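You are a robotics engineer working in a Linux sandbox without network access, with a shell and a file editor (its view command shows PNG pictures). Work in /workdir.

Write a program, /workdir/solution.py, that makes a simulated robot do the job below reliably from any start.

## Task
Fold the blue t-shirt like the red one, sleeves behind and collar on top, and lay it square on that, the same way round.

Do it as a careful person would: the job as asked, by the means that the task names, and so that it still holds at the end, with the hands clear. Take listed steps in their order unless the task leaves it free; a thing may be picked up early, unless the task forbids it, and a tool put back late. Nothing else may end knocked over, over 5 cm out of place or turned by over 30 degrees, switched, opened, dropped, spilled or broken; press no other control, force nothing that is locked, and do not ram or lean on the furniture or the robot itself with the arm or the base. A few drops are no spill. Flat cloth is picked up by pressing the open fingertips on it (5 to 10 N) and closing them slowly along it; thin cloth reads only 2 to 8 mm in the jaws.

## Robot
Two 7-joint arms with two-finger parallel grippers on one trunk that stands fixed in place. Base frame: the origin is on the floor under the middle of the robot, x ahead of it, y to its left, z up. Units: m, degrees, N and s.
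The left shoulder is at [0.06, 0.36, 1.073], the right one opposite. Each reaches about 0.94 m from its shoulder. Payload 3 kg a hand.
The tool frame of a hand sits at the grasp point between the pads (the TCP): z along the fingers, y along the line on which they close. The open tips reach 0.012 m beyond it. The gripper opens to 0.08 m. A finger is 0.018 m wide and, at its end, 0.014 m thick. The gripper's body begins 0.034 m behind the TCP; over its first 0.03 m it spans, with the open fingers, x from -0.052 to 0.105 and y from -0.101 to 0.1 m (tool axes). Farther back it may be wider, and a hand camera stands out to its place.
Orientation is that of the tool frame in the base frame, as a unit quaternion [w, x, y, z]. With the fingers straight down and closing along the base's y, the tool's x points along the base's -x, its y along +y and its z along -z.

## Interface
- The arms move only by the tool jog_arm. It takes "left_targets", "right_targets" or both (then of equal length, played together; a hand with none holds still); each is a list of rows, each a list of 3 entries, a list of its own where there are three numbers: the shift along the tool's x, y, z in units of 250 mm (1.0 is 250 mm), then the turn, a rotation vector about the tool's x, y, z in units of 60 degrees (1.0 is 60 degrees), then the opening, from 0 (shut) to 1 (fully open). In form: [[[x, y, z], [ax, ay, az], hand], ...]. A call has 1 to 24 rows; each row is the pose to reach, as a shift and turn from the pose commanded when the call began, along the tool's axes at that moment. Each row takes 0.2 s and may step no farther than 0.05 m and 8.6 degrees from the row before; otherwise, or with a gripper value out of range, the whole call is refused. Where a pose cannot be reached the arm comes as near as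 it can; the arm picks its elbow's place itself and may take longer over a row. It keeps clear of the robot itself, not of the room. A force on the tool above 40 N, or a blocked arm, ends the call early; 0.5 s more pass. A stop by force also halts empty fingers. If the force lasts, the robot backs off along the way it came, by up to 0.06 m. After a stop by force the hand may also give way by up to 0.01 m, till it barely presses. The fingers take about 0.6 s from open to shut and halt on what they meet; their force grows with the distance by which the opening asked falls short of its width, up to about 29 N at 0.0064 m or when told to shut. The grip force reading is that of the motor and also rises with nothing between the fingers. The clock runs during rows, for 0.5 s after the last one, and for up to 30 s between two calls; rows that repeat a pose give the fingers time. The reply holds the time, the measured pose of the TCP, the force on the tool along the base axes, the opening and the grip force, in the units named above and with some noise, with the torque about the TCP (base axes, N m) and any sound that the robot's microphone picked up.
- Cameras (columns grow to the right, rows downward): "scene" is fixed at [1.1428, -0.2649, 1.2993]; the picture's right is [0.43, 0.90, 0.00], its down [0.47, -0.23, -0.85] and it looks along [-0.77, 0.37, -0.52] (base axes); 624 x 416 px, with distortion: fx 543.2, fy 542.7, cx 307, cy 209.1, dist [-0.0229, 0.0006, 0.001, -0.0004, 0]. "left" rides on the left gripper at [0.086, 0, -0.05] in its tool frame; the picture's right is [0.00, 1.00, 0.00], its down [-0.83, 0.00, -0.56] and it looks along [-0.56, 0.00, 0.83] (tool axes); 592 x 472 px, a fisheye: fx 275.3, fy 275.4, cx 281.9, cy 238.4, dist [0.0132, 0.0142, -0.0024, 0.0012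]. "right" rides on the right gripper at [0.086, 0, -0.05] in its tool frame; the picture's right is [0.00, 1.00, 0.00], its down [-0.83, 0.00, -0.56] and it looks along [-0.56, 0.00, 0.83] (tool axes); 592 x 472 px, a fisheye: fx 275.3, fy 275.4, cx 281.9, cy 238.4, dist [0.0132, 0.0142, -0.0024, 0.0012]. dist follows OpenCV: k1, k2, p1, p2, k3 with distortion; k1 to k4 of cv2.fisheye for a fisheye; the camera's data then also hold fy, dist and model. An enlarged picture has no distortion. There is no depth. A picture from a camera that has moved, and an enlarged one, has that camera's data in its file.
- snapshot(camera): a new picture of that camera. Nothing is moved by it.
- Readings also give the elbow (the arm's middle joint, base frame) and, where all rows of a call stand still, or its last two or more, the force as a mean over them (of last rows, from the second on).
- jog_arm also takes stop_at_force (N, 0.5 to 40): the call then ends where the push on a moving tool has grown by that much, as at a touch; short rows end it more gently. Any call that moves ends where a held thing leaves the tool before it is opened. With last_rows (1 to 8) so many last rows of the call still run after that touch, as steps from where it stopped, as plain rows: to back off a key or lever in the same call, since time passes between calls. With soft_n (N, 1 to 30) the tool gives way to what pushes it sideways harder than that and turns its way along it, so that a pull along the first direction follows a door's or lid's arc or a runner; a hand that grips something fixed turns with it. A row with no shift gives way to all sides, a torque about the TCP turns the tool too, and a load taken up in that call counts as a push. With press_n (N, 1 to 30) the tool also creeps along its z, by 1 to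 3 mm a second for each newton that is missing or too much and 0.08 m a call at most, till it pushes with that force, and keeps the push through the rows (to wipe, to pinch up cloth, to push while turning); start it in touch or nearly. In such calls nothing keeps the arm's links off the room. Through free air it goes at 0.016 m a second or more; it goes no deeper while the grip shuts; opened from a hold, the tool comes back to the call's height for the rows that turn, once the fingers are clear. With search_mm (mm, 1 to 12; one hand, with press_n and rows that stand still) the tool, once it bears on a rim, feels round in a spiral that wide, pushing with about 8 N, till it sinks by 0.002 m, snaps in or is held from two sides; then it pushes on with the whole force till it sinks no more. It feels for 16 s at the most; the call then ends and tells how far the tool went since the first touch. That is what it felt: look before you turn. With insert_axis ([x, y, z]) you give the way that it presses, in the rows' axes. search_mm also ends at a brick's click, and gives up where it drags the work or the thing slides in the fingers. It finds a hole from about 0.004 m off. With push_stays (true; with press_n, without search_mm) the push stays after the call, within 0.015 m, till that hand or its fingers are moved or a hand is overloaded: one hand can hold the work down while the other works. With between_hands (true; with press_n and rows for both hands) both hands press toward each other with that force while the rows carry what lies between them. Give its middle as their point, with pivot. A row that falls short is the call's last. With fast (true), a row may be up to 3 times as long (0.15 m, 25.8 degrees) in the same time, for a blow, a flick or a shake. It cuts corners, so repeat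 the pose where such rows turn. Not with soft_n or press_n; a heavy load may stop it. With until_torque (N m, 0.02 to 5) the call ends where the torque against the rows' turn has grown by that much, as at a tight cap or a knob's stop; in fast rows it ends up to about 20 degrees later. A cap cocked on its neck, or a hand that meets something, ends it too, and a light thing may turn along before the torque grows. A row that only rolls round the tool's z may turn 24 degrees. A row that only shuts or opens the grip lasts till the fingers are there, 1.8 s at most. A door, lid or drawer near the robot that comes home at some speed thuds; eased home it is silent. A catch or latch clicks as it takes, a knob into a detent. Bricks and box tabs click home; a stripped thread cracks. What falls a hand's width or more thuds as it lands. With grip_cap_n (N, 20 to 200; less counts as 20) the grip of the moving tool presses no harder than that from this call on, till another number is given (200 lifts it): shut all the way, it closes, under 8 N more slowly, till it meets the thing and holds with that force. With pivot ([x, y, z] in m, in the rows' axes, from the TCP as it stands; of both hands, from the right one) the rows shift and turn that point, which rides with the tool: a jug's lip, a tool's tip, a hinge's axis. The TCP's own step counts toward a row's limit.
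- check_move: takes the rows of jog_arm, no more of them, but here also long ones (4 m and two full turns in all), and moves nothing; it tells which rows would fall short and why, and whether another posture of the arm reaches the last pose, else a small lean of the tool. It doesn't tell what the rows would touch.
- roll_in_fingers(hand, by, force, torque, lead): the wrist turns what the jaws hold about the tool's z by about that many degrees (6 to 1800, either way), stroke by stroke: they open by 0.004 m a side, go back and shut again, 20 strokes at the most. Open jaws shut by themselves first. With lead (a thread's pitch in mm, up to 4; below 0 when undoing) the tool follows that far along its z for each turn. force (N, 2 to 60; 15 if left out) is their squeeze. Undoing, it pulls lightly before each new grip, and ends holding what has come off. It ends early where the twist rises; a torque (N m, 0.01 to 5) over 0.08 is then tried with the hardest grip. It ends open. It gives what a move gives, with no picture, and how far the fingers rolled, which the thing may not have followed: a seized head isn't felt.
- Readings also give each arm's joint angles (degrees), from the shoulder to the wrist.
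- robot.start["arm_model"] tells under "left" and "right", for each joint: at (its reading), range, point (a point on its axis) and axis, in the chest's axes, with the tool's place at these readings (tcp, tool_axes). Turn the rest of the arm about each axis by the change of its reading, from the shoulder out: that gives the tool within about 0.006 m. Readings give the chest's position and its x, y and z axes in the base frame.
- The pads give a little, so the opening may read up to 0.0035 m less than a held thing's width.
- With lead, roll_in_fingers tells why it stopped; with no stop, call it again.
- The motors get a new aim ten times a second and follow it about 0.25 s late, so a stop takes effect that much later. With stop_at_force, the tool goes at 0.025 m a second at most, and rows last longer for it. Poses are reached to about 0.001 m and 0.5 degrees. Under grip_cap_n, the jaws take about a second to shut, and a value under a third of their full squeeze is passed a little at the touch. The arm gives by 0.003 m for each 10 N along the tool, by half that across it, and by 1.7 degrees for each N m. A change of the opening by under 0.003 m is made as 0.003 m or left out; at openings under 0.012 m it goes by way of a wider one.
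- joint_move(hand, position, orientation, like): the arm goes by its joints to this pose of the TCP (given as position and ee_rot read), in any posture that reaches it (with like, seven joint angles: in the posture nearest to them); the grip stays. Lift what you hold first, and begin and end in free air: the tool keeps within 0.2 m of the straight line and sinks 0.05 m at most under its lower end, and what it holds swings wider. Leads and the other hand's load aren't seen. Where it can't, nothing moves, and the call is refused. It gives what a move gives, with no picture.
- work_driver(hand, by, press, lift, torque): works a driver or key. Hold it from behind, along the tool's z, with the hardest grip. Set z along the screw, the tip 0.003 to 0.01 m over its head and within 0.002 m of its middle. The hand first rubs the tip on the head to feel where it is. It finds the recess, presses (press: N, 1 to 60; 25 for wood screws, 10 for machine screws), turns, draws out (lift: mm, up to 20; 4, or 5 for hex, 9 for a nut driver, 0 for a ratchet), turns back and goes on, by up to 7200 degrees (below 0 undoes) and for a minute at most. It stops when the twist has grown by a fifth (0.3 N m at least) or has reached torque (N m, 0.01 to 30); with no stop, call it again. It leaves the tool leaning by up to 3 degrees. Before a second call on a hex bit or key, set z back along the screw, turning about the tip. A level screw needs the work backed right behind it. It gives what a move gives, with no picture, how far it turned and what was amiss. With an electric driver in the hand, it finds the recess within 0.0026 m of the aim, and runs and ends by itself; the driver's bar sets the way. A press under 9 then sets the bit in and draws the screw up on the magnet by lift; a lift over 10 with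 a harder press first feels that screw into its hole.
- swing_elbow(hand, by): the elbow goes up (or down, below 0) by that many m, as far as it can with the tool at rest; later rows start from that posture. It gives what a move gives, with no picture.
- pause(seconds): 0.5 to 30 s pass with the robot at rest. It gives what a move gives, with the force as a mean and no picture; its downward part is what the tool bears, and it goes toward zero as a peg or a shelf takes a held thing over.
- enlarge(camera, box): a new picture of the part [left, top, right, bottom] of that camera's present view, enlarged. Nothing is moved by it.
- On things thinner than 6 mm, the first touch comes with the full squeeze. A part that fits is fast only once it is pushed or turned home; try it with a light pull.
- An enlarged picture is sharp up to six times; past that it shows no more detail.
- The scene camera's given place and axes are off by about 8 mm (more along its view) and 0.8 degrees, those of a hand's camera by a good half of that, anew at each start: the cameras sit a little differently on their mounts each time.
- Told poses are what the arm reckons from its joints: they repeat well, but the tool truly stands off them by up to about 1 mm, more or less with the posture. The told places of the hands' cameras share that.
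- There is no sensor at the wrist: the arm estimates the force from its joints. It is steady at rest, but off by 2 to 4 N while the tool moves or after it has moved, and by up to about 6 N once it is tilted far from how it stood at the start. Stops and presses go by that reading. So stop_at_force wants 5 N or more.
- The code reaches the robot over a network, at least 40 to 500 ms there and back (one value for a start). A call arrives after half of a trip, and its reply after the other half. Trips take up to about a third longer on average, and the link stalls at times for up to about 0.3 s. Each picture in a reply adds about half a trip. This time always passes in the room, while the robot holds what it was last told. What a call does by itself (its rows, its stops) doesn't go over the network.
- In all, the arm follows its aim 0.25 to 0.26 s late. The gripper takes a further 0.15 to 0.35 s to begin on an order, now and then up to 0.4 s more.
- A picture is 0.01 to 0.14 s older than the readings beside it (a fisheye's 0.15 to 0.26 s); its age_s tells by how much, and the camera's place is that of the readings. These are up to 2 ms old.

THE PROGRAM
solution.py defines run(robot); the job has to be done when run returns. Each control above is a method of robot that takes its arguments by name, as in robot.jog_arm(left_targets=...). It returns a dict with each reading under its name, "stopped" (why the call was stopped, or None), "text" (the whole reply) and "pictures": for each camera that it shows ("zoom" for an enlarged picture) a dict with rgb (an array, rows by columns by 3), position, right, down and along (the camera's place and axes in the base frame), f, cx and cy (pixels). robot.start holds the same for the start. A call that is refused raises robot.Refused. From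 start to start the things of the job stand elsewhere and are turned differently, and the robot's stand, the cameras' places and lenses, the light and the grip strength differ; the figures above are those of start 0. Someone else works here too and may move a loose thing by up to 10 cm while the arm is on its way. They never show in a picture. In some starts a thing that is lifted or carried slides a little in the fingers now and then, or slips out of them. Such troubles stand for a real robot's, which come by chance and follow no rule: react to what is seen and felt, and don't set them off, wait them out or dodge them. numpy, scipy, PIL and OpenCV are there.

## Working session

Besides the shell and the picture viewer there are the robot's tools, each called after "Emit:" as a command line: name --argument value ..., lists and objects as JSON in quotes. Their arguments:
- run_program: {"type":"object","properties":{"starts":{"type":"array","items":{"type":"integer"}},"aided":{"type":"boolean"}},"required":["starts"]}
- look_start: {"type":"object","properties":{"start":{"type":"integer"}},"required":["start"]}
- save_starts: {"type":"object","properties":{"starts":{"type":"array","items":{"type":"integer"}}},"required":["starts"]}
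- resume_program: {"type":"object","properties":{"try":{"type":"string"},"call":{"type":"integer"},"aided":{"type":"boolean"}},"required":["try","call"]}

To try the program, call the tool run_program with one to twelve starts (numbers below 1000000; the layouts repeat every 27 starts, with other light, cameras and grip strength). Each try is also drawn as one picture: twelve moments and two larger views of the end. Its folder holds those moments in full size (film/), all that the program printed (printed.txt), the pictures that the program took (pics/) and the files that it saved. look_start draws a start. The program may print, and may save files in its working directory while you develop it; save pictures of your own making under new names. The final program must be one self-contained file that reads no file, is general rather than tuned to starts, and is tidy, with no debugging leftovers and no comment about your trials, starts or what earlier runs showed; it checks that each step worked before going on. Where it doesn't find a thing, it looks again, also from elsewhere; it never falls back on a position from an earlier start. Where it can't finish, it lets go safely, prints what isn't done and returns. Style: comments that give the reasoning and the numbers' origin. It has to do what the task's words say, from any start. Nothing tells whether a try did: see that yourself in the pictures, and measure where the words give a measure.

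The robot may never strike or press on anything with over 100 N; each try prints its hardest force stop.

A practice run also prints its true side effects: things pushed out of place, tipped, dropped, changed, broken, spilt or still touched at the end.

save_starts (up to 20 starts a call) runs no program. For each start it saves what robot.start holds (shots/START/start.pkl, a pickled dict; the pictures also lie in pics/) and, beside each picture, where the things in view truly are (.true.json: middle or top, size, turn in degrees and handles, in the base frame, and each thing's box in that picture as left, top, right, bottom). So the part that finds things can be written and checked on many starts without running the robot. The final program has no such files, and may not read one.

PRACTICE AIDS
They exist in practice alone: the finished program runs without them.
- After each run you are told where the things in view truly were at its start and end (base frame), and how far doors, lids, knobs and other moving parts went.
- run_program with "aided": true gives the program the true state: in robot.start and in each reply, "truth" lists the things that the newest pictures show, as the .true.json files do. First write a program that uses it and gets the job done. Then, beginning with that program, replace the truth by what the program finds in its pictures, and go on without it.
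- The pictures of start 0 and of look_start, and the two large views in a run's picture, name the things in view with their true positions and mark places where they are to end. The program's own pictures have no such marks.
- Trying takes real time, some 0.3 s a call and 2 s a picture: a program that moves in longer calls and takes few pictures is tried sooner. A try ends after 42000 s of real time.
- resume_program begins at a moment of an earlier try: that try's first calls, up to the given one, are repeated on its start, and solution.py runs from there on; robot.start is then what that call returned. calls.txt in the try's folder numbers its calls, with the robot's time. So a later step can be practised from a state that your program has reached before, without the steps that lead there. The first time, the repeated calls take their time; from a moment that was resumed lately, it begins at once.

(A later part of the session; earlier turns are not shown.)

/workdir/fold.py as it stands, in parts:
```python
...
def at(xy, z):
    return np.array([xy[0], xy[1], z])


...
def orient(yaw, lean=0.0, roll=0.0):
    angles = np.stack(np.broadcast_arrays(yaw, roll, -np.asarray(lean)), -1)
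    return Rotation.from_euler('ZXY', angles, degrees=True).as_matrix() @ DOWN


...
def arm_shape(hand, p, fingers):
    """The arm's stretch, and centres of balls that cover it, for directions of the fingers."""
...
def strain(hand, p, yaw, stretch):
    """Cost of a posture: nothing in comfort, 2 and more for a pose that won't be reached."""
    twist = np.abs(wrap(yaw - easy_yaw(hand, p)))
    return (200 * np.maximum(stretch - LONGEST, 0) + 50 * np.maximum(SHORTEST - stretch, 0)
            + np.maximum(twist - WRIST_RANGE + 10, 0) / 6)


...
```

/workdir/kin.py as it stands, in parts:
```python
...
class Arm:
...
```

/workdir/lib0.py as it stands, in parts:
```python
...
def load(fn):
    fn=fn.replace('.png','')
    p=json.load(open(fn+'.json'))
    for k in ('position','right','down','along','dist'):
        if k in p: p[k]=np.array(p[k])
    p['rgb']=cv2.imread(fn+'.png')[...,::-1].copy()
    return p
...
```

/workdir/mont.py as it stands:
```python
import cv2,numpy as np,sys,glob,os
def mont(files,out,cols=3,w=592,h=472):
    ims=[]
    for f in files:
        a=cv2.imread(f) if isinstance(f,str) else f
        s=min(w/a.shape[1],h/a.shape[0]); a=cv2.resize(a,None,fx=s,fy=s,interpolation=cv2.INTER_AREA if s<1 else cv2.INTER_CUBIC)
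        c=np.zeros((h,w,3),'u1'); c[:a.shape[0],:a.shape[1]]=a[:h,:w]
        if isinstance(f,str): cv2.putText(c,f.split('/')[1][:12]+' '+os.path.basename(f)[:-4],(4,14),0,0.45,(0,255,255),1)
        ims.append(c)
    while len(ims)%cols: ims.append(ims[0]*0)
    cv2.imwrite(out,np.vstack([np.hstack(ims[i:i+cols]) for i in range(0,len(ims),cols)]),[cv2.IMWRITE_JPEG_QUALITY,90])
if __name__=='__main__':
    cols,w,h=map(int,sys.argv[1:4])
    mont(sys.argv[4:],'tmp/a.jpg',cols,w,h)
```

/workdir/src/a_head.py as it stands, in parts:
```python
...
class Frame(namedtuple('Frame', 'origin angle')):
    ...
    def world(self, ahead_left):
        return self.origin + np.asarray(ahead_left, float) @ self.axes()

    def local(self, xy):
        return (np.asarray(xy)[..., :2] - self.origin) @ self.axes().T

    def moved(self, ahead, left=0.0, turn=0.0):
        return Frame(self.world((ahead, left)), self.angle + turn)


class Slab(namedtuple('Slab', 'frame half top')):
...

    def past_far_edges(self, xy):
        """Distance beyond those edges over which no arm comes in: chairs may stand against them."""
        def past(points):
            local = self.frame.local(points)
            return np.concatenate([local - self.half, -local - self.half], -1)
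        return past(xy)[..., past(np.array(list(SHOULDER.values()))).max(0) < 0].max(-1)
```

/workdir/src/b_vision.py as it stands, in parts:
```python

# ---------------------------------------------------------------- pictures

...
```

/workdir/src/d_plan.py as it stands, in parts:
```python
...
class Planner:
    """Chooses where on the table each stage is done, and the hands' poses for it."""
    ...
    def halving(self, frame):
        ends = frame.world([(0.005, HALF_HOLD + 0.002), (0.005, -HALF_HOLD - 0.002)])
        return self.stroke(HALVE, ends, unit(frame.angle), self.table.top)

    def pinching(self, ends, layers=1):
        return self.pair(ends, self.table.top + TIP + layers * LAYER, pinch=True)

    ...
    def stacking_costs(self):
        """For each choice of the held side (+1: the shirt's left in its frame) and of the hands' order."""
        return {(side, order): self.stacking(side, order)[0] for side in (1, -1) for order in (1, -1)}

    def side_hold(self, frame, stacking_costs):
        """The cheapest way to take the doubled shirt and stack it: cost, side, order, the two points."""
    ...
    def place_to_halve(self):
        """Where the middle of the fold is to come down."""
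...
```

```bash
cd /workdir && cat t4.py | head -40; python3 - <<'EOF'
import pickle,sys,dev
sys.modules['fold']=dev.F
S=pickle.load(open('tmp/scenes.pkl','rb')); print(sorted(k%27 for k in S))
EOF
python3 t14.py $(seq 0 26) > tmp/plan_new.txt; cp -r src tmp/src_new; cp src_020/a_head.py src_020/d_plan.py src/; python3 t14.py $(seq 0 26) > tmp/plan_old.txt; cp tmp/src_new/*.py src/; rm -r tmp/src_new; diff <(sed 's/ [0-9.]*s$//' tmp/plan_old.txt) <(sed 's/ [0-9.]*s$//' tmp/plan_new.txt); cat tmp/plan_new.txt
```

```text
from dev import *
import time
ims=[]
if not os.path.exists('tmp/scenes.pkl'):
    S={}
    for k in range(28,40):
        P=[load(f) for f in sorted(glob.glob(f'runs/011_start{k}/pics/*.png'))[3:]]
        b,r=truth(k)
        T=F.find_table(P[:2],0.728,[np.array(b['centre'][:2]),np.array(r['centre'][:2])]); T=T._replace(half=T.half-0.005)
        S[k]=(T,F.find_pile(P[2],np.array(r['centre']),0.772))
    pickle.dump(S,open('tmp/scenes.pkl','wb'))
S=pickle.load(open('tmp/scenes.pkl','rb'))
def draw(k,T,pl,f1,f2,e):
    a=np.full((400,400,3),255,'u1'); px=lambda p:np.round(np.c_[200-p[:,1]*250,(1.3-p[:,0])*250]).astype('i4')
    L=lambda p,c:cv2.polylines(a,[px(np.array(p))],True,c,1,16)
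    L(rect(T),(0,100,160));L(rect(pl),(0,0,255)); L(pl.frame.world([[0,0],[0.11,0]]),(0,0,255)); L([[0.2,0.5],[0.2,-0.5]],(0,0,0))
    L(f1.world([[0,0.24],[0,-0.24],[-0.07,-0.16],[-0.32,-0.16],[-0.32,0.16],[-0.07,0.16]]),(255,0,0))
    L(f2.world([[0,0.16],[0,-0.16],[0.15,-0.2],[0.23,0],[0.15,0.2]]),(0,160,0)); L(e,(0,0,0)); cv2.circle(a,tuple(int(x) for x in px(e)[0]),4,(0,0,0))
    for h in F.HANDS: cv2.circle(a,tuple(int(x) for x in px(F.SHOULDER[h][None])[0]),195,(200,200,200))
    cv2.putText(a,str(k%27),(5,20),0,0.6,0); return a
for k,(T,pl) in S.items():
    t=time.time(); P=F.Planner(T,pl)
    c1,f1=P.place_to_spread(); c2,f2=P.place_to_halve(); sc=P.stacking_costs(); c,side,order,e=P.side_hold(f2,sc)
    print(k%27,f'spread {c1:.2f} {f1.origin.round(2)} {f1.angle:.0f} stroke {P.spreading(f1,0.445)[0]:.2f} | halve {c2:.2f} {f2.origin.round(2)} {f2.angle:.0f} stroke {P.halving(f2)[0]:.2f} pinch {P.pinching(e,2)[0]:.2f} {side} {order} | stack',np.round(list(sc.values()),1),f'{time.time()-t:.1f}s')
    ims.append(draw(k,T,pl,f1,f2,e))
mont.mont(ims,'tmp/a.jpg',4 if len(ims)<13 else 6,400 if len(ims)<13 else 320,400 if len(ims)<13 else 320)
[1, 2, 3, 4, 5, 6, 7, 8, 9, 10, 11, 12, 13, 14, 15, 16, 17, 18, 19, 20, 21, 22, 23, 24, 25, 26]
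1,9c1,9
< 1 spread 0.00 [ 0.69 -0.03] 45 stroke 0.00 | halve 0.47 [ 0.58 -0.13] 38 stroke 0.00 pinch 0.00 1 -1 | stack [16.1  0.5 14.7  0.2]
< 2 spread 0.00 [ 0.72 -0.11] 46 stroke 0.00 | halve 0.31 [ 0.58 -0.19] 38 stroke 0.00 pinch 0.00 1 -1 | stack [15.6  0.3 18.8  0.2]
< 3 spread 0.00 [ 0.69 -0.11] 44 stroke 0.00 | halve 0.39 [ 0.55 -0.17] 36 stroke 0.00 pinch 0.00 1 -1 | stack [ 9.1  0.4 15.   0.2]
< 4 spread 0.00 [ 0.7  -0.04] 45 stroke 0.00 | halve 0.66 [ 0.55 -0.14] 45 stroke 0.00 pinch 0.00 1 -1 | stack [ 9.9  0.6 11.3  0.2]
< 5 spread 1.23 [ 0.57 -0.41] -6 stroke 0.21 | halve 2.42 [ 0.51 -0.49] 76 stroke 1.15 pinch 0.12 1 -1 | stack [0.3 0.6 1.3 1. ]
< 6 spread 0.05 [ 0.73 -0.17] 44 stroke 0.00 | halve 0.40 [ 0.62 -0.27] 44 stroke 0.00 pinch 0.00 1 -1 | stack [3.8 0.3 9.8 0.2]
< 7 spread 0.00 [0.78 0.02] 0 stroke 0.00 | halve 38.38 [0.6  0.05] 8 stroke 0.00 pinch 12.36 -1 -1 | stack [54.  38.2 43.5 25.4]
< 8 spread 0.09 [ 0.71 -0.  ] 45 stroke 0.00 | halve 0.83 [ 0.6  -0.08] 38 stroke 0.03 pinch 0.00 1 -1 | stack [2.6 0.8 8.1 0.3]
< 9 spread 0.00 [ 0.69 -0.07] 45 stroke 0.00 | halve 0.64 [ 0.55 -0.17] 52 stroke 0.00 pinch 0.00 1 -1 | stack [17.9  0.6 23.8  0.2]
---
> 1 spread 0.50 [ 0.67 -0.01] 45 stroke 0.39 | halve 0.47 [ 0.58 -0.13] 38 stroke 0.00 pinch 0.00 1 -1 | stack [16.1  0.5 14.7  0.2]
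> 2 spread 0.35 [ 0.72 -0.11] 46 stroke 0.35 | halve 0.31 [ 0.58 -0.19] 38 stroke 0.00 pinch 0.00 1 -1 | stack [15.6  0.3 18.8  0.2]
> 3 spread 0.53 [ 0.67 -0.09] 44 stroke 0.37 | halve 0.39 [ 0.55 -0.17] 36 stroke 0.00 pinch 0.00 1 -1 | stack [ 9.1  0.4 15.   0.2]
> 4 spread 0.28 [ 0.65 -0.01] 45 stroke 0.02 | halve 0.66 [ 0.55 -0.14] 45 stroke 0.00 pinch 0.00 1 -1 | stack [ 9.9  0.6 11.3  0.2]
> 5 spread 1.40 [ 0.57 -0.41] -6 stroke 0.39 | halve 2.42 [ 0.51 -0.49] 76 stroke 1.15 pinch 0.12 1 -1 | stack [0.3 0.6 1.3 1. ]
> 6 spread 0.35 [ 0.74 -0.16] 44 stroke 0.35 | halve 0.40 [ 0.62 -0.27] 44 stroke 0.00 pinch 0.00 1 -1 | stack [3.8 0.3 9.8 0.2]
> 7 spread 0.00 [0.78 0.02] 0 stroke 0.00 | halve 39.07 [0.6  0.05] 8 stroke 0.00 pinch 12.36 -1 -1 | stack [60.8 57.2 43.5 26.1]
> 8 spread 0.25 [0.7  0.01] 45 stroke 0.02 | halve 0.83 [ 0.6  -0.08] 38 stroke 0.03 pinch 0.00 1 -1 | stack [2.6 0.8 8.1 0.3]
> 9 spread 0.06 [ 0.66 -0.06] 45 stroke 0.00 | halve 0.64 [ 0.55 -0.17] 52 stroke 0.00 pinch 0.00 1 -1 | stack [17.9  0.6 23.8  0.2]
11,26c11,26
< 11 spread 0.06 [ 0.73 -0.07] 45 stroke 0.06 | halve 0.44 [ 0.58 -0.18] 45 stroke 0.00 pinch 0.00 1 -1 | stack [18.5  0.4 18.4  0.2]
< 12 spread 1.17 [ 0.83 -0.12] 22 stroke 0.23 | halve 0.53 [ 0.65 -0.24] 45 stroke 0.08 pinch 0.06 1 -1 | stack [12.9  0.2 25.3  0.3]
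< 13 spread 0.00 [ 0.7  -0.04] 45 stroke 0.00 | halve 0.34 [ 0.58 -0.13] 52 stroke 0.00 pinch 0.00 1 -1 | stack [13.9  0.3 19.5  0.2]
< 14 spread 0.13 [ 0.72 -0.08] 45 stroke 0.06 | halve 0.71 [ 0.56 -0.22] 45 stroke 0.00 pinch 0.00 1 -1 | stack [27.1  0.6 28.7  0.2]
< 15 spread 0.69 [ 0.54 -0.45] 0 stroke 0.06 | halve 1.72 [ 0.51 -0.48] 68 stroke 0.65 pinch 0.06 1 -1 | stack [0.4 0.4 3.1 0.6]
< 16 spread 0.00 [ 0.71 -0.11] 45 stroke 0.00 | halve 0.29 [ 0.56 -0.22] 45 stroke 0.00 pinch 0.00 1 -1 | stack [21.3  0.3 23.8  0.2]
< 17 spread 0.05 [ 0.71 -0.  ] 45 stroke 0.00 | halve 0.57 [ 0.57 -0.1 ] 45 stroke 0.00 pinch 0.00 1 -1 | stack [ 6.9  0.5 13.   0.2]
< 18 spread 0.00 [ 0.72 -0.06] 45 stroke 0.00 | halve 0.32 [ 0.56 -0.16] 45 stroke 0.00 pinch 0.00 1 -1 | stack [11.4  0.3 19.8  0.2]
< 19 spread 1.90 [ 0.57 -0.31] 68 stroke 0.26 | halve 3.37 [ 0.47 -0.52] 68 stroke 1.53 pinch 0.96 1 -1 | stack [4.6 0.3 6.1 0.6]
< 20 spread 0.05 [0.69 0.09] 44 stroke 0.00 | halve 0.48 [0.54 0.01] 44 stroke 0.03 pinch 0.00 -1 -1 | stack [23.3  0.8 24.9  0.3]
< 21 spread 0.00 [ 0.71 -0.11] 45 stroke 0.00 | halve 0.28 [ 0.6  -0.18] 52 stroke 0.00 pinch 0.00 1 -1 | stack [22.7  0.3 22.4  0.2]
< 22 spread 0.59 [ 0.77 -0.04] 38 stroke 0.27 | halve 0.44 [ 0.64 -0.15] 45 stroke 0.10 pinch 0.00 1 -1 | stack [20.   0.3 17.   0.2]
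< 23 spread 0.06 [ 0.72 -0.05] 45 stroke 0.06 | halve 0.55 [ 0.57 -0.16] 45 stroke 0.00 pinch 0.00 1 -1 | stack [24.2  0.5 25.5  0.2]
< 24 spread 0.38 [ 0.74 -0.05] 44 stroke 0.11 | halve 0.37 [ 0.62 -0.14] 44 stroke 0.06 pinch 0.00 1 -1 | stack [16.4  0.3 19.2  0.2]
< 25 spread 0.46 [0.74 0.03] 45 stroke 0.26 | halve 0.86 [ 0.61 -0.03] 38 stroke 0.12 pinch 0.00 1 -1 | stack [5.9 0.7 9.6 0.3]
< 26 spread 0.21 [ 0.72 -0.1 ] 46 stroke 0.06 | halve 0.26 [ 0.58 -0.25] 46 stroke 0.00 pinch 0.00 1 -1 | stack [23.4  0.2 24.1  0.2]
---
> 11 spread 0.53 [ 0.72 -0.04] 45 stroke 0.35 | halve 0.44 [ 0.58 -0.18] 45 stroke 0.00 pinch 0.00 1 -1 | stack [18.5  0.4 18.4  0.2]
> 12 spread 1.29 [ 0.76 -0.11] 45 stroke 0.65 | halve 0.53 [ 0.65 -0.24] 45 stroke 0.08 pinch 0.06 1 -1 | stack [12.9  0.2 25.3  0.3]
> 13 spread 0.79 [ 0.81 -0.04] -15 stroke 0.09 | halve 0.34 [ 0.58 -0.13] 52 stroke 0.00 pinch 0.00 1 -1 | stack [13.9  0.3 19.5  0.2]
> 14 spread 0.84 [ 0.8  -0.12] -15 stroke 0.09 | halve 0.71 [ 0.56 -0.22] 45 stroke 0.00 pinch 0.00 1 -1 | stack [27.1  0.6 28.7  0.2]
> 15 spread 1.12 [ 0.62 -0.37] 38 stroke 0.19 | halve 1.72 [ 0.51 -0.48] 68 stroke 0.65 pinch 0.06 1 -1 | stack [0.4 0.4 3.1 0.6]
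> 16 spread 0.97 [ 0.66 -0.06] 45 stroke 0.36 | halve 0.29 [ 0.56 -0.22] 45 stroke 0.00 pinch 0.00 1 -1 | stack [21.3  0.3 23.8  0.2]
> 17 spread 0.55 [0.72 0.05] 45 stroke 0.42 | halve 0.57 [ 0.57 -0.1 ] 45 stroke 0.00 pinch 0.00 1 -1 | stack [ 6.9  0.5 13.   0.2]
> 18 spread 0.21 [ 0.7  -0.02] 45 stroke 0.09 | halve 0.32 [ 0.56 -0.16] 45 stroke 0.00 pinch 0.00 1 -1 | stack [11.4  0.3 19.8  0.2]
> 19 spread 2.13 [ 0.56 -0.33] 68 stroke 0.67 | halve 3.37 [ 0.47 -0.52] 68 stroke 1.53 pinch 0.96 1 -1 | stack [4.6 0.3 6.1 0.6]
> 20 spread 0.33 [0.69 0.11] 44 stroke 0.26 | halve 0.48 [0.54 0.01] 44 stroke 0.03 pinch 0.00 -1 -1 | stack [23.3  0.8 24.9  0.3]
> 21 spread 0.97 [ 0.65 -0.06] 45 stroke 0.36 | halve 0.28 [ 0.6  -0.18] 52 stroke 0.00 pinch 0.00 1 -1 | stack [22.7  0.3 22.4  0.2]
> 22 spread 1.27 [ 0.86 -0.01] -8 stroke 0.11 | halve 0.44 [ 0.64 -0.15] 45 stroke 0.10 pinch 0.00 1 -1 | stack [20.   0.3 17.   0.2]
> 23 spread 0.27 [ 0.71 -0.  ] 45 stroke 0.06 | halve 0.55 [ 0.57 -0.16] 45 stroke 0.00 pinch 0.00 1 -1 | stack [24.2  0.5 25.5  0.2]
> 24 spread 1.04 [0.71 0.  ] 44 stroke 0.36 | halve 0.37 [ 0.62 -0.14] 44 stroke 0.06 pinch 0.00 1 -1 | stack [16.4  0.3 19.2  0.2]
> 25 spread 0.96 [0.72 0.05] 45 stroke 0.54 | halve 0.86 [ 0.61 -0.03] 38 stroke 0.12 pinch 0.00 1 -1 | stack [5.9 0.7 9.6 0.3]
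> 26 spread 1.08 [ 0.69 -0.05] 46 stroke 0.36 | halve 0.26 [ 0.58 -0.25] 46 stroke 0.00 pinch 0.00 1 -1 | stack [23.4  0.2 24.1  0.2]
1 spread 0.50 [ 0.67 -0.01] 45 stroke 0.39 | halve 0.47 [ 0.58 -0.13] 38 stroke 0.00 pinch 0.00 1 -1 | stack [16.1  0.5 14.7  0.2] 6.8s
2 spread 0.35 [ 0.72 -0.11] 46 stroke 0.35 | halve 0.31 [ 0.58 -0.19] 38 stroke 0.00 pinch 0.00 1 -1 | stack [15.6  0.3 18.8  0.2] 7.0s
3 spread 0.53 [ 0.67 -0.09] 44 stroke 0.37 | halve 0.39 [ 0.55 -0.17] 36 stroke 0.00 pinch 0.00 1 -1 | stack [ 9.1  0.4 15.   0.2] 6.9s
4 spread 0.28 [ 0.65 -0.01] 45 stroke 0.02 | halve 0.66 [ 0.55 -0.14] 45 stroke 0.00 pinch 0.00 1 -1 | stack [ 9.9  0.6 11.3  0.2] 7.3s
5 spread 1.40 [ 0.57 -0.41] -6 stroke 0.39 | halve 2.42 [ 0.51 -0.49] 76 stroke 1.15 pinch 0.12 1 -1 | stack [0.3 0.6 1.3 1. ] 8.3s
6 spread 0.35 [ 0.74 -0.16] 44 stroke 0.35 | halve 0.40 [ 0.62 -0.27] 44 stroke 0.00 pinch 0.00 1 -1 | stack [3.8 0.3 9.8 0.2] 8.0s
7 spread 0.00 [0.78 0.02] 0 stroke 0.00 | halve 39.07 [0.6  0.05] 8 stroke 0.00 pinch 12.36 -1 -1 | stack [60.8 57.2 43.5 26.1] 8.2s
8 spread 0.25 [0.7  0.01] 45 stroke 0.02 | halve 0.83 [ 0.6  -0.08] 38 stroke 0.03 pinch 0.00 1 -1 | stack [2.6 0.8 8.1 0.3] 7.8s
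9 spread 0.06 [ 0.66 -0.06] 45 stroke 0.00 | halve 0.64 [ 0.55 -0.17] 52 stroke 0.00 pinch 0.00 1 -1 | stack [17.9  0.6 23.8  0.2] 8.2s
10 spread 0.00 [0.69 0.05] 46 stroke 0.00 | halve 0.32 [ 0.54 -0.06] 46 stroke 0.00 pinch 0.00 -1 -1 | stack [14.5  0.5 13.9  0.2] 8.1s
11 spread 0.53 [ 0.72 -0.04] 45 stroke 0.35 | halve 0.44 [ 0.58 -0.18] 45 stroke 0.00 pinch 0.00 1 -1 | stack [18.5  0.4 18.4  0.2] 7.9s
12 spread 1.29 [ 0.76 -0.11] 45 stroke 0.65 | halve 0.53 [ 0.65 -0.24] 45 stroke 0.08 pinch 0.06 1 -1 | stack [12.9  0.2 25.3  0.3] 8.0s
13 spread 0.79 [ 0.81 -0.04] -15 stroke 0.09 | halve 0.34 [ 0.58 -0.13] 52 stroke 0.00 pinch 0.00 1 -1 | stack [13.9  0.3 19.5  0.2] 8.2s
14 spread 0.84 [ 0.8  -0.12] -15 stroke 0.09 | halve 0.71 [ 0.56 -0.22] 45 stroke 0.00 pinch 0.00 1 -1 | stack [27.1  0.6 28.7  0.2] 8.0s
15 spread 1.12 [ 0.62 -0.37] 38 stroke 0.19 | halve 1.72 [ 0.51 -0.48] 68 stroke 0.65 pinch 0.06 1 -1 | stack [0.4 0.4 3.1 0.6] 8.1s
16 spread 0.97 [ 0.66 -0.06] 45 stroke 0.36 | halve 0.29 [ 0.56 -0.22] 45 stroke 0.00 pinch 0.00 1 -1 | stack [21.3  0.3 23.8  0.2] 7.8s
17 spread 0.55 [0.72 0.05] 45 stroke 0.42 | halve 0.57 [ 0.57 -0.1 ] 45 stroke 0.00 pinch 0.00 1 -1 | stack [ 6.9  0.5 13.   0.2] 7.3s
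18 spread 0.21 [ 0.7  -0.02] 45 stroke 0.09 | halve 0.32 [ 0.56 -0.16] 45 stroke 0.00 pinch 0.00 1 -1 | stack [11.4  0.3 19.8  0.2] 7.9s
19 spread 2.13 [ 0.56 -0.33] 68 stroke 0.67 | halve 3.37 [ 0.47 -0.52] 68 stroke 1.53 pinch 0.96 1 -1 | stack [4.6 0.3 6.1 0.6] 7.7s
20 spread 0.33 [0.69 0.11] 44 stroke 0.26 | halve 0.48 [0.54 0.01] 44 stroke 0.03 pinch 0.00 -1 -1 | stack [23.3  0.8 24.9  0.3] 8.1s
21 spread 0.97 [ 0.65 -0.06] 45 stroke 0.36 | halve 0.28 [ 0.6  -0.18] 52 stroke 0.00 pinch 0.00 1 -1 | stack [22.7  0.3 22.4  0.2] 8.5s
22 spread 1.27 [ 0.86 -0.01] -8 stroke 0.11 | halve 0.44 [ 0.64 -0.15] 45 stroke 0.10 pinch 0.00 1 -1 | stack [20.   0.3 17.   0.2] 8.3s
23 spread 0.27 [ 0.71 -0.  ] 45 stroke 0.06 | halve 0.55 [ 0.57 -0.16] 45 stroke 0.00 pinch 0.00 1 -1 | stack [24.2  0.5 25.5  0.2] 8.4s
24 spread 1.04 [0.71 0.  ] 44 stroke 0.36 | halve 0.37 [ 0.62 -0.14] 44 stroke 0.06 pinch 0.00 1 -1 | stack [16.4  0.3 19.2  0.2] 8.3s
25 spread 0.96 [0.72 0.05] 45 stroke 0.54 | halve 0.86 [ 0.61 -0.03] 38 stroke 0.12 pinch 0.00 1 -1 | stack [5.9 0.7 9.6 0.3] 8.3s
26 spread 1.08 [ 0.69 -0.05] 46 stroke 0.36 | halve 0.26 [ 0.58 -0.25] 46 stroke 0.00 pinch 0.00 1 -1 | stack [23.4  0.2 24.1  0.2] 8.1s
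```

```bash
cd /workdir && python3 - <<'EOF'
import re
s=open('/workdir/src/a_head.py').read()
i=s.index("    def past_far_edges"); j=s.index("# ---------------------------------------------------------------- pictures")
s=s[:i]+'''    def past_far_side(self, xy):
        """Distance beyond the long side across from the robot, where a chair may stand against it."""
        k = self.half.argmin()
        return -np.sign(self.frame.local(np.zeros(2))[k]) * self.frame.local(xy)[..., k] - self.half[k]


'''+s[j:]
open('/workdir/src/a_head.py','w').write(s)
s=open('/workdir/src/d_plan.py').read()
s=s.replace("past_far_edges","past_far_side")
open('/workdir/src/d_plan.py','w').write(s)
EOF
python3 t14.py $(seq 0 26) > tmp/plan_new.txt; diff <(sed 's/ [0-9.]*s$//' tmp/plan_old.txt) <(sed 's/ [0-9.]*s$//' tmp/plan_new.txt)
cat > t18.py <<'EOF'
import dev,pickle,sys,numpy as np,time
F=dev.F; sys.modules['fold']=F
s=pickle.load(open('runs/021_start142/state.pkl','rb')); T,pl=s['planner'].table,s['planner'].pile
print(T,pl)
for ahead in (0,-0.07):
  for sh in (0.16,0.2,0.24,0.28,0.32,0.36):
    p=pl._replace(frame=pl.frame.moved(ahead,-sh)); P=F.Planner(T,p); sc=P.stacking_costs()
    c2,f2=P.place_to_halve(); c,side,order,e=P.side_hold(f2,sc)
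    print(ahead,sh,p.frame.origin.round(2),np.round(list(sc.values()),1),f'halve {c2:.2f} {f2.origin.round(2)} {f2.angle:.0f} stroke {P.halving(f2)[0]:.2f} pinch {P.pinching(e,2)[0]:.2f} {side} {order}')
EOF
python3 t18.py
```

```text
1,9c1,9
< 1 spread 0.00 [ 0.69 -0.03] 45 stroke 0.00 | halve 0.47 [ 0.58 -0.13] 38 stroke 0.00 pinch 0.00 1 -1 | stack [16.1  0.5 14.7  0.2]
< 2 spread 0.00 [ 0.72 -0.11] 46 stroke 0.00 | halve 0.31 [ 0.58 -0.19] 38 stroke 0.00 pinch 0.00 1 -1 | stack [15.6  0.3 18.8  0.2]
< 3 spread 0.00 [ 0.69 -0.11] 44 stroke 0.00 | halve 0.39 [ 0.55 -0.17] 36 stroke 0.00 pinch 0.00 1 -1 | stack [ 9.1  0.4 15.   0.2]
< 4 spread 0.00 [ 0.7  -0.04] 45 stroke 0.00 | halve 0.66 [ 0.55 -0.14] 45 stroke 0.00 pinch 0.00 1 -1 | stack [ 9.9  0.6 11.3  0.2]
< 5 spread 1.23 [ 0.57 -0.41] -6 stroke 0.21 | halve 2.42 [ 0.51 -0.49] 76 stroke 1.15 pinch 0.12 1 -1 | stack [0.3 0.6 1.3 1. ]
< 6 spread 0.05 [ 0.73 -0.17] 44 stroke 0.00 | halve 0.40 [ 0.62 -0.27] 44 stroke 0.00 pinch 0.00 1 -1 | stack [3.8 0.3 9.8 0.2]
< 7 spread 0.00 [0.78 0.02] 0 stroke 0.00 | halve 38.38 [0.6  0.05] 8 stroke 0.00 pinch 12.36 -1 -1 | stack [54.  38.2 43.5 25.4]
< 8 spread 0.09 [ 0.71 -0.  ] 45 stroke 0.00 | halve 0.83 [ 0.6  -0.08] 38 stroke 0.03 pinch 0.00 1 -1 | stack [2.6 0.8 8.1 0.3]
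< 9 spread 0.00 [ 0.69 -0.07] 45 stroke 0.00 | halve 0.64 [ 0.55 -0.17] 52 stroke 0.00 pinch 0.00 1 -1 | stack [17.9  0.6 23.8  0.2]
---
> 1 spread 0.50 [ 0.67 -0.01] 45 stroke 0.39 | halve 0.47 [ 0.58 -0.13] 38 stroke 0.00 pinch 0.00 1 -1 | stack [16.1  0.5 14.7  0.2]
> 2 spread 0.35 [ 0.72 -0.11] 46 stroke 0.35 | halve 0.31 [ 0.58 -0.19] 38 stroke 0.00 pinch 0.00 1 -1 | stack [15.6  0.3 18.8  0.2]
> 3 spread 0.53 [ 0.67 -0.09] 44 stroke 0.37 | halve 0.39 [ 0.55 -0.17] 36 stroke 0.00 pinch 0.00 1 -1 | stack [ 9.1  0.4 15.   0.2]
> 4 spread 0.28 [ 0.65 -0.01] 45 stroke 0.02 | halve 0.66 [ 0.55 -0.14] 45 stroke 0.00 pinch 0.00 1 -1 | stack [ 9.9  0.6 11.3  0.2]
> 5 spread 1.40 [ 0.57 -0.41] -6 stroke 0.39 | halve 2.42 [ 0.51 -0.49] 76 stroke 1.15 pinch 0.12 1 -1 | stack [0.3 0.6 1.3 1. ]
> 6 spread 0.35 [ 0.74 -0.16] 44 stroke 0.35 | halve 0.40 [ 0.62 -0.27] 44 stroke 0.00 pinch 0.00 1 -1 | stack [3.8 0.3 9.8 0.2]
> 7 spread 0.00 [0.78 0.02] 0 stroke 0.00 | halve 39.07 [0.6  0.05] 8 stroke 0.00 pinch 12.36 -1 -1 | stack [60.8 57.2 43.5 26.1]
> 8 spread 0.25 [0.7  0.01] 45 stroke 0.02 | halve 0.83 [ 0.6  -0.08] 38 stroke 0.03 pinch 0.00 1 -1 | stack [2.6 0.8 8.1 0.3]
> 9 spread 0.06 [ 0.66 -0.06] 45 stroke 0.00 | halve 0.64 [ 0.55 -0.17] 52 stroke 0.00 pinch 0.00 1 -1 | stack [17.9  0.6 23.8  0.2]
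11,26c11,26
< 11 spread 0.06 [ 0.73 -0.07] 45 stroke 0.06 | halve 0.44 [ 0.58 -0.18] 45 stroke 0.00 pinch 0.00 1 -1 | stack [18.5  0.4 18.4  0.2]
< 12 spread 1.17 [ 0.83 -0.12] 22 stroke 0.23 | halve 0.53 [ 0.65 -0.24] 45 stroke 0.08 pinch 0.06 1 -1 | stack [12.9  0.2 25.3  0.3]
< 13 spread 0.00 [ 0.7  -0.04] 45 stroke 0.00 | halve 0.34 [ 0.58 -0.13] 52 stroke 0.00 pinch 0.00 1 -1 | stack [13.9  0.3 19.5  0.2]
< 14 spread 0.13 [ 0.72 -0.08] 45 stroke 0.06 | halve 0.71 [ 0.56 -0.22] 45 stroke 0.00 pinch 0.00 1 -1 | stack [27.1  0.6 28.7  0.2]
< 15 spread 0.69 [ 0.54 -0.45] 0 stroke 0.06 | halve 1.72 [ 0.51 -0.48] 68 stroke 0.65 pinch 0.06 1 -1 | stack [0.4 0.4 3.1 0.6]
< 16 spread 0.00 [ 0.71 -0.11] 45 stroke 0.00 | halve 0.29 [ 0.56 -0.22] 45 stroke 0.00 pinch 0.00 1 -1 | stack [21.3  0.3 23.8  0.2]
< 17 spread 0.05 [ 0.71 -0.  ] 45 stroke 0.00 | halve 0.57 [ 0.57 -0.1 ] 45 stroke 0.00 pinch 0.00 1 -1 | stack [ 6.9  0.5 13.   0.2]
< 18 spread 0.00 [ 0.72 -0.06] 45 stroke 0.00 | halve 0.32 [ 0.56 -0.16] 45 stroke 0.00 pinch 0.00 1 -1 | stack [11.4  0.3 19.8  0.2]
< 19 spread 1.90 [ 0.57 -0.31] 68 stroke 0.26 | halve 3.37 [ 0.47 -0.52] 68 stroke 1.53 pinch 0.96 1 -1 | stack [4.6 0.3 6.1 0.6]
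< 20 spread 0.05 [0.69 0.09] 44 stroke 0.00 | halve 0.48 [0.54 0.01] 44 stroke 0.03 pinch 0.00 -1 -1 | stack [23.3  0.8 24.9  0.3]
< 21 spread 0.00 [ 0.71 -0.11] 45 stroke 0.00 | halve 0.28 [ 0.6  -0.18] 52 stroke 0.00 pinch 0.00 1 -1 | stack [22.7  0.3 22.4  0.2]
< 22 spread 0.59 [ 0.77 -0.04] 38 stroke 0.27 | halve 0.44 [ 0.64 -0.15] 45 stroke 0.10 pinch 0.00 1 -1 | stack [20.   0.3 17.   0.2]
< 23 spread 0.06 [ 0.72 -0.05] 45 stroke 0.06 | halve 0.55 [ 0.57 -0.16] 45 stroke 0.00 pinch 0.00 1 -1 | stack [24.2  0.5 25.5  0.2]
< 24 spread 0.38 [ 0.74 -0.05] 44 stroke 0.11 | halve 0.37 [ 0.62 -0.14] 44 stroke 0.06 pinch 0.00 1 -1 | stack [16.4  0.3 19.2  0.2]
< 25 spread 0.46 [0.74 0.03] 45 stroke 0.26 | halve 0.86 [ 0.61 -0.03] 38 stroke 0.12 pinch 0.00 1 -1 | stack [5.9 0.7 9.6 0.3]
< 26 spread 0.21 [ 0.72 -0.1 ] 46 stroke 0.06 | halve 0.26 [ 0.58 -0.25] 46 stroke 0.00 pinch 0.00 1 -1 | stack [23.4  0.2 24.1  0.2]
---
> 11 spread 0.53 [ 0.72 -0.04] 45 stroke 0.35 | halve 0.44 [ 0.58 -0.18] 45 stroke 0.00 pinch 0.00 1 -1 | stack [18.5  0.4 18.4  0.2]
> 12 spread 1.29 [ 0.76 -0.11] 45 stroke 0.65 | halve 0.53 [ 0.65 -0.24] 45 stroke 0.08 pinch 0.06 1 -1 | stack [12.9  0.2 25.3  0.3]
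> 13 spread 0.79 [ 0.81 -0.04] -15 stroke 0.09 | halve 0.34 [ 0.58 -0.13] 52 stroke 0.00 pinch 0.00 1 -1 | stack [13.9  0.3 19.5  0.2]
> 14 spread 0.84 [ 0.8  -0.12] -15 stroke 0.09 | halve 0.71 [ 0.56 -0.22] 45 stroke 0.00 pinch 0.00 1 -1 | stack [27.1  0.6 28.7  0.2]
> 15 spread 1.12 [ 0.62 -0.37] 38 stroke 0.19 | halve 1.72 [ 0.51 -0.48] 68 stroke 0.65 pinch 0.06 1 -1 | stack [0.4 0.4 3.1 0.6]
> 16 spread 0.97 [ 0.66 -0.06] 45 stroke 0.36 | halve 0.29 [ 0.56 -0.22] 45 stroke 0.00 pinch 0.00 1 -1 | stack [21.3  0.3 23.8  0.2]
> 17 spread 0.55 [0.72 0.05] 45 stroke 0.42 | halve 0.57 [ 0.57 -0.1 ] 45 stroke 0.00 pinch 0.00 1 -1 | stack [ 6.9  0.5 13.   0.2]
> 18 spread 0.21 [ 0.7  -0.02] 45 stroke 0.09 | halve 0.32 [ 0.56 -0.16] 45 stroke 0.00 pinch 0.00 1 -1 | stack [11.4  0.3 19.8  0.2]
> 19 spread 2.13 [ 0.56 -0.33] 68 stroke 0.67 | halve 3.37 [ 0.47 -0.52] 68 stroke 1.53 pinch 0.96 1 -1 | stack [4.6 0.3 6.1 0.6]
> 20 spread 0.33 [0.69 0.11] 44 stroke 0.26 | halve 0.48 [0.54 0.01] 44 stroke 0.03 pinch 0.00 -1 -1 | stack [23.3  0.8 24.9  0.3]
> 21 spread 0.97 [ 0.65 -0.06] 45 stroke 0.36 | halve 0.28 [ 0.6  -0.18] 52 stroke 0.00 pinch 0.00 1 -1 | stack [22.7  0.3 22.4  0.2]
> 22 spread 1.27 [ 0.86 -0.01] -8 stroke 0.11 | halve 0.44 [ 0.64 -0.15] 45 stroke 0.10 pinch 0.00 1 -1 | stack [20.   0.3 17.   0.2]
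> 23 spread 0.27 [ 0.71 -0.  ] 45 stroke 0.06 | halve 0.55 [ 0.57 -0.16] 45 stroke 0.00 pinch 0.00 1 -1 | stack [24.2  0.5 25.5  0.2]
> 24 spread 1.04 [0.71 0.  ] 44 stroke 0.36 | halve 0.37 [ 0.62 -0.14] 44 stroke 0.06 pinch 0.00 1 -1 | stack [16.4  0.3 19.2  0.2]
> 25 spread 0.96 [0.72 0.05] 45 stroke 0.54 | halve 0.86 [ 0.61 -0.03] 38 stroke 0.12 pinch 0.00 1 -1 | stack [5.9 0.7 9.6 0.3]
> 26 spread 1.08 [ 0.69 -0.05] 46 stroke 0.36 | halve 0.26 [ 0.58 -0.25] 46 stroke 0.00 pinch 0.00 1 -1 | stack [23.4  0.2 24.1  0.2]
Slab(frame=Frame(origin=array([0.8525, 0.2425]), angle=np.float64(0.0)), half=array([0.279, 0.529]), top=np.float64(0.7306)) Slab(frame=Frame(origin=array([0.78074303, 0.40218728]), angle=np.float64(-5.643437814419713)), half=array([0.11501449, 0.09238386]), top=np.float64(0.7671))
0 0.16 [0.77 0.24] [30.5 10.  21.5  5.7] halve 12.32 [ 0.69 -0.14] 90 stroke 3.43 pinch 2.46 -1 -1
0 0.2 [0.76 0.2 ] [25.   3.9 16.5  2.5] halve 5.20 [ 0.69 -0.23] 68 stroke 0.35 pinch 0.00 1 -1
0 0.24 [0.76 0.16] [19.6  1.4 11.7  1. ] halve 2.66 [ 0.69 -0.23] 68 stroke 0.35 pinch 0.06 1 -1
0 0.28 [0.75 0.12] [14.4  1.1  7.7  0.9] halve 2.70 [ 0.69 -0.24] 75 stroke 0.38 pinch 0.06 1 -1
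0 0.32 [0.75 0.08] [9.5 1.  5.1 1. ] halve 3.45 [ 0.71 -0.26] 82 stroke 1.01 pinch 0.06 1 -1
0 0.36 [0.75 0.04] [4.7 1.2 2.6 1.1] halve 9.67 [0.69 0.39] -90 stroke 4.88 pinch 0.06 -1 1
-0.07 0.16 [0.7  0.25] [21.3  2.  11.6  1.5] halve 2.91 [ 0.65 -0.15] 30 stroke 0.09 pinch 0.26 1 -1
-0.07 0.2 [0.69 0.21] [15.5  2.1  8.   0.6] halve 7.36 [ 0.69 -0.15] 90 stroke 2.38 pinch 3.61 -1 -1
-0.07 0.24 [0.69 0.17] [9.9 1.  5.  0.5] halve 2.47 [ 0.69 -0.23] 68 stroke 0.35 pinch 0.06 1 -1
-0.07 0.28 [0.68 0.13] [4.4 0.7 2.1 1.2] halve 2.51 [ 0.71 -0.24] 75 stroke 0.65 pinch 0.06 1 -1
-0.07 0.32 [0.68 0.09] [1.3 1.  0.6 0.9] halve 3.45 [ 0.71 -0.26] 82 stroke 1.01 pinch 0.06 1 -1
-0.07 0.36 [0.68 0.05] [0.8 4.1 0.6 1. ] halve 8.29 [0.69 0.39] -90 stroke 4.88 pinch 0.06 -1 1Traceback (most recent call last):
  File "<stdin>", line 3, in <module>
ValueError: substring not found
```

```bash
cd /workdir && python3 - <<'EOF'
s=open('/workdir/src/a_head.py').read()
i=s.index("    def past_far_edges")
s=s[:i]+'''    def past_far_side(self, xy):
        """Distance beyond the long side across from the robot, where a chair may stand against it."""
        k = self.half.argmin()
        return -np.sign(self.frame.local(np.zeros(2))[k]) * self.frame.local(xy)[..., k] - self.half[k]

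'''
open('/workdir/src/a_head.py','w').write(s)
s=open('/workdir/src/d_plan.py').read()
s=s.replace("past_far_edges","past_far_side")
open('/workdir/src/d_plan.py','w').write(s)
EOF
python3 t14.py $(seq 0 26) > tmp/plan_new.txt; diff <(sed 's/ | stack.*$//' tmp/plan_old.txt) <(sed 's/ | stack.*$//' tmp/plan_new.txt) | head -30
```

```text
19c19
< 19 spread 1.90 [ 0.57 -0.31] 68 stroke 0.26 | halve 3.37 [ 0.47 -0.52] 68 stroke 1.53 pinch 0.96 1 -1
---
> 19 spread 1.97 [ 0.53 -0.43] 0 stroke 0.36 | halve 3.37 [ 0.47 -0.52] 68 stroke 1.53 pinch 0.96 1 -1
```

```bash
cd /workdir && for k in 81 82 85 89 93; do grep "pics/" runs/019_start$k/log.txt | tail -1 | awk '{print $NF}'; done; cat > t19.py <<'EOF'
import dev,pickle,sys,numpy as np
F=dev.F; sys.modules['fold']=F
from kin import Arm
d=pickle.load(open('shots/0/start.pkl','rb')); A={h:Arm(d['arm_model'][h]) for h in F.HANDS}
s=pickle.load(open('runs/021_start169/state.pkl','rb')); T,pl=s['planner'].table,s['planner'].pile
for way,offs in ((-1,np.arange(0.03,-0.26,-0.04)),(1,np.arange(-0.28,0.01,0.04))):
  for hand in F.HANDS:
    for flip in (1,-1):
      for slant in (0,15,25):
        out=[]
        for o in offs:
            p=F.at(pl.frame.world((-0.02,o-way*0.106)),T.top+0.033); yaw=pl.frame.angle+90*way*flip; R=F.orient(yaw,slant*flip)
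            st=F.arm_shape(hand,p,R[:,2])[0]; out.append(f'{st:.3f}' if F.strain(hand,p,yaw,st)<1 else '  -  ')
        if any(o.strip()!='-' for o in out): print(way,hand,flip,slant,*out)
EOF
python3 t19.py
```

```text
0.812
0.815
0.817
0.817
0.818
-1 left 1 0 0.657 0.645 0.634 0.626 0.619 0.615 0.613 0.614
-1 left 1 15 0.677 0.662 0.649 0.638 0.629 0.622 0.617 0.615
-1 left 1 25 0.693 0.677 0.662 0.649 0.638 0.629 0.623 0.618
-1 left -1 0 0.657 0.645 0.634 0.626 0.619 0.615 0.613 0.614
-1 left -1 15 0.677 0.662 0.649 0.638 0.629 0.622 0.617 0.615
-1 left -1 25 0.693 0.677 0.662 0.649 0.638 0.629 0.623 0.618
1 left 1 0   -     -     -     -   0.621 0.616 0.614 0.613
1 left 1 15   -     -     -     -   0.632 0.624 0.619 0.615
1 left 1 25   -     -     -     -   0.642 0.632 0.625 0.620
1 left -1 0 0.663 0.649 0.638 0.629 0.621 0.616 0.614 0.613
1 left -1 15 0.684 0.668 0.654 0.642 0.632 0.624 0.619 0.615
1 left -1 25   -   0.683 0.667 0.654 0.642 0.632 0.625 0.620
1 right 1 0 0.684   -     -     -     -     -     -     -  
1 right 1 15 0.658 0.680   -     -     -     -     -     -  
1 right 1 25 0.645 0.666 0.689   -     -     -     -     -  
```

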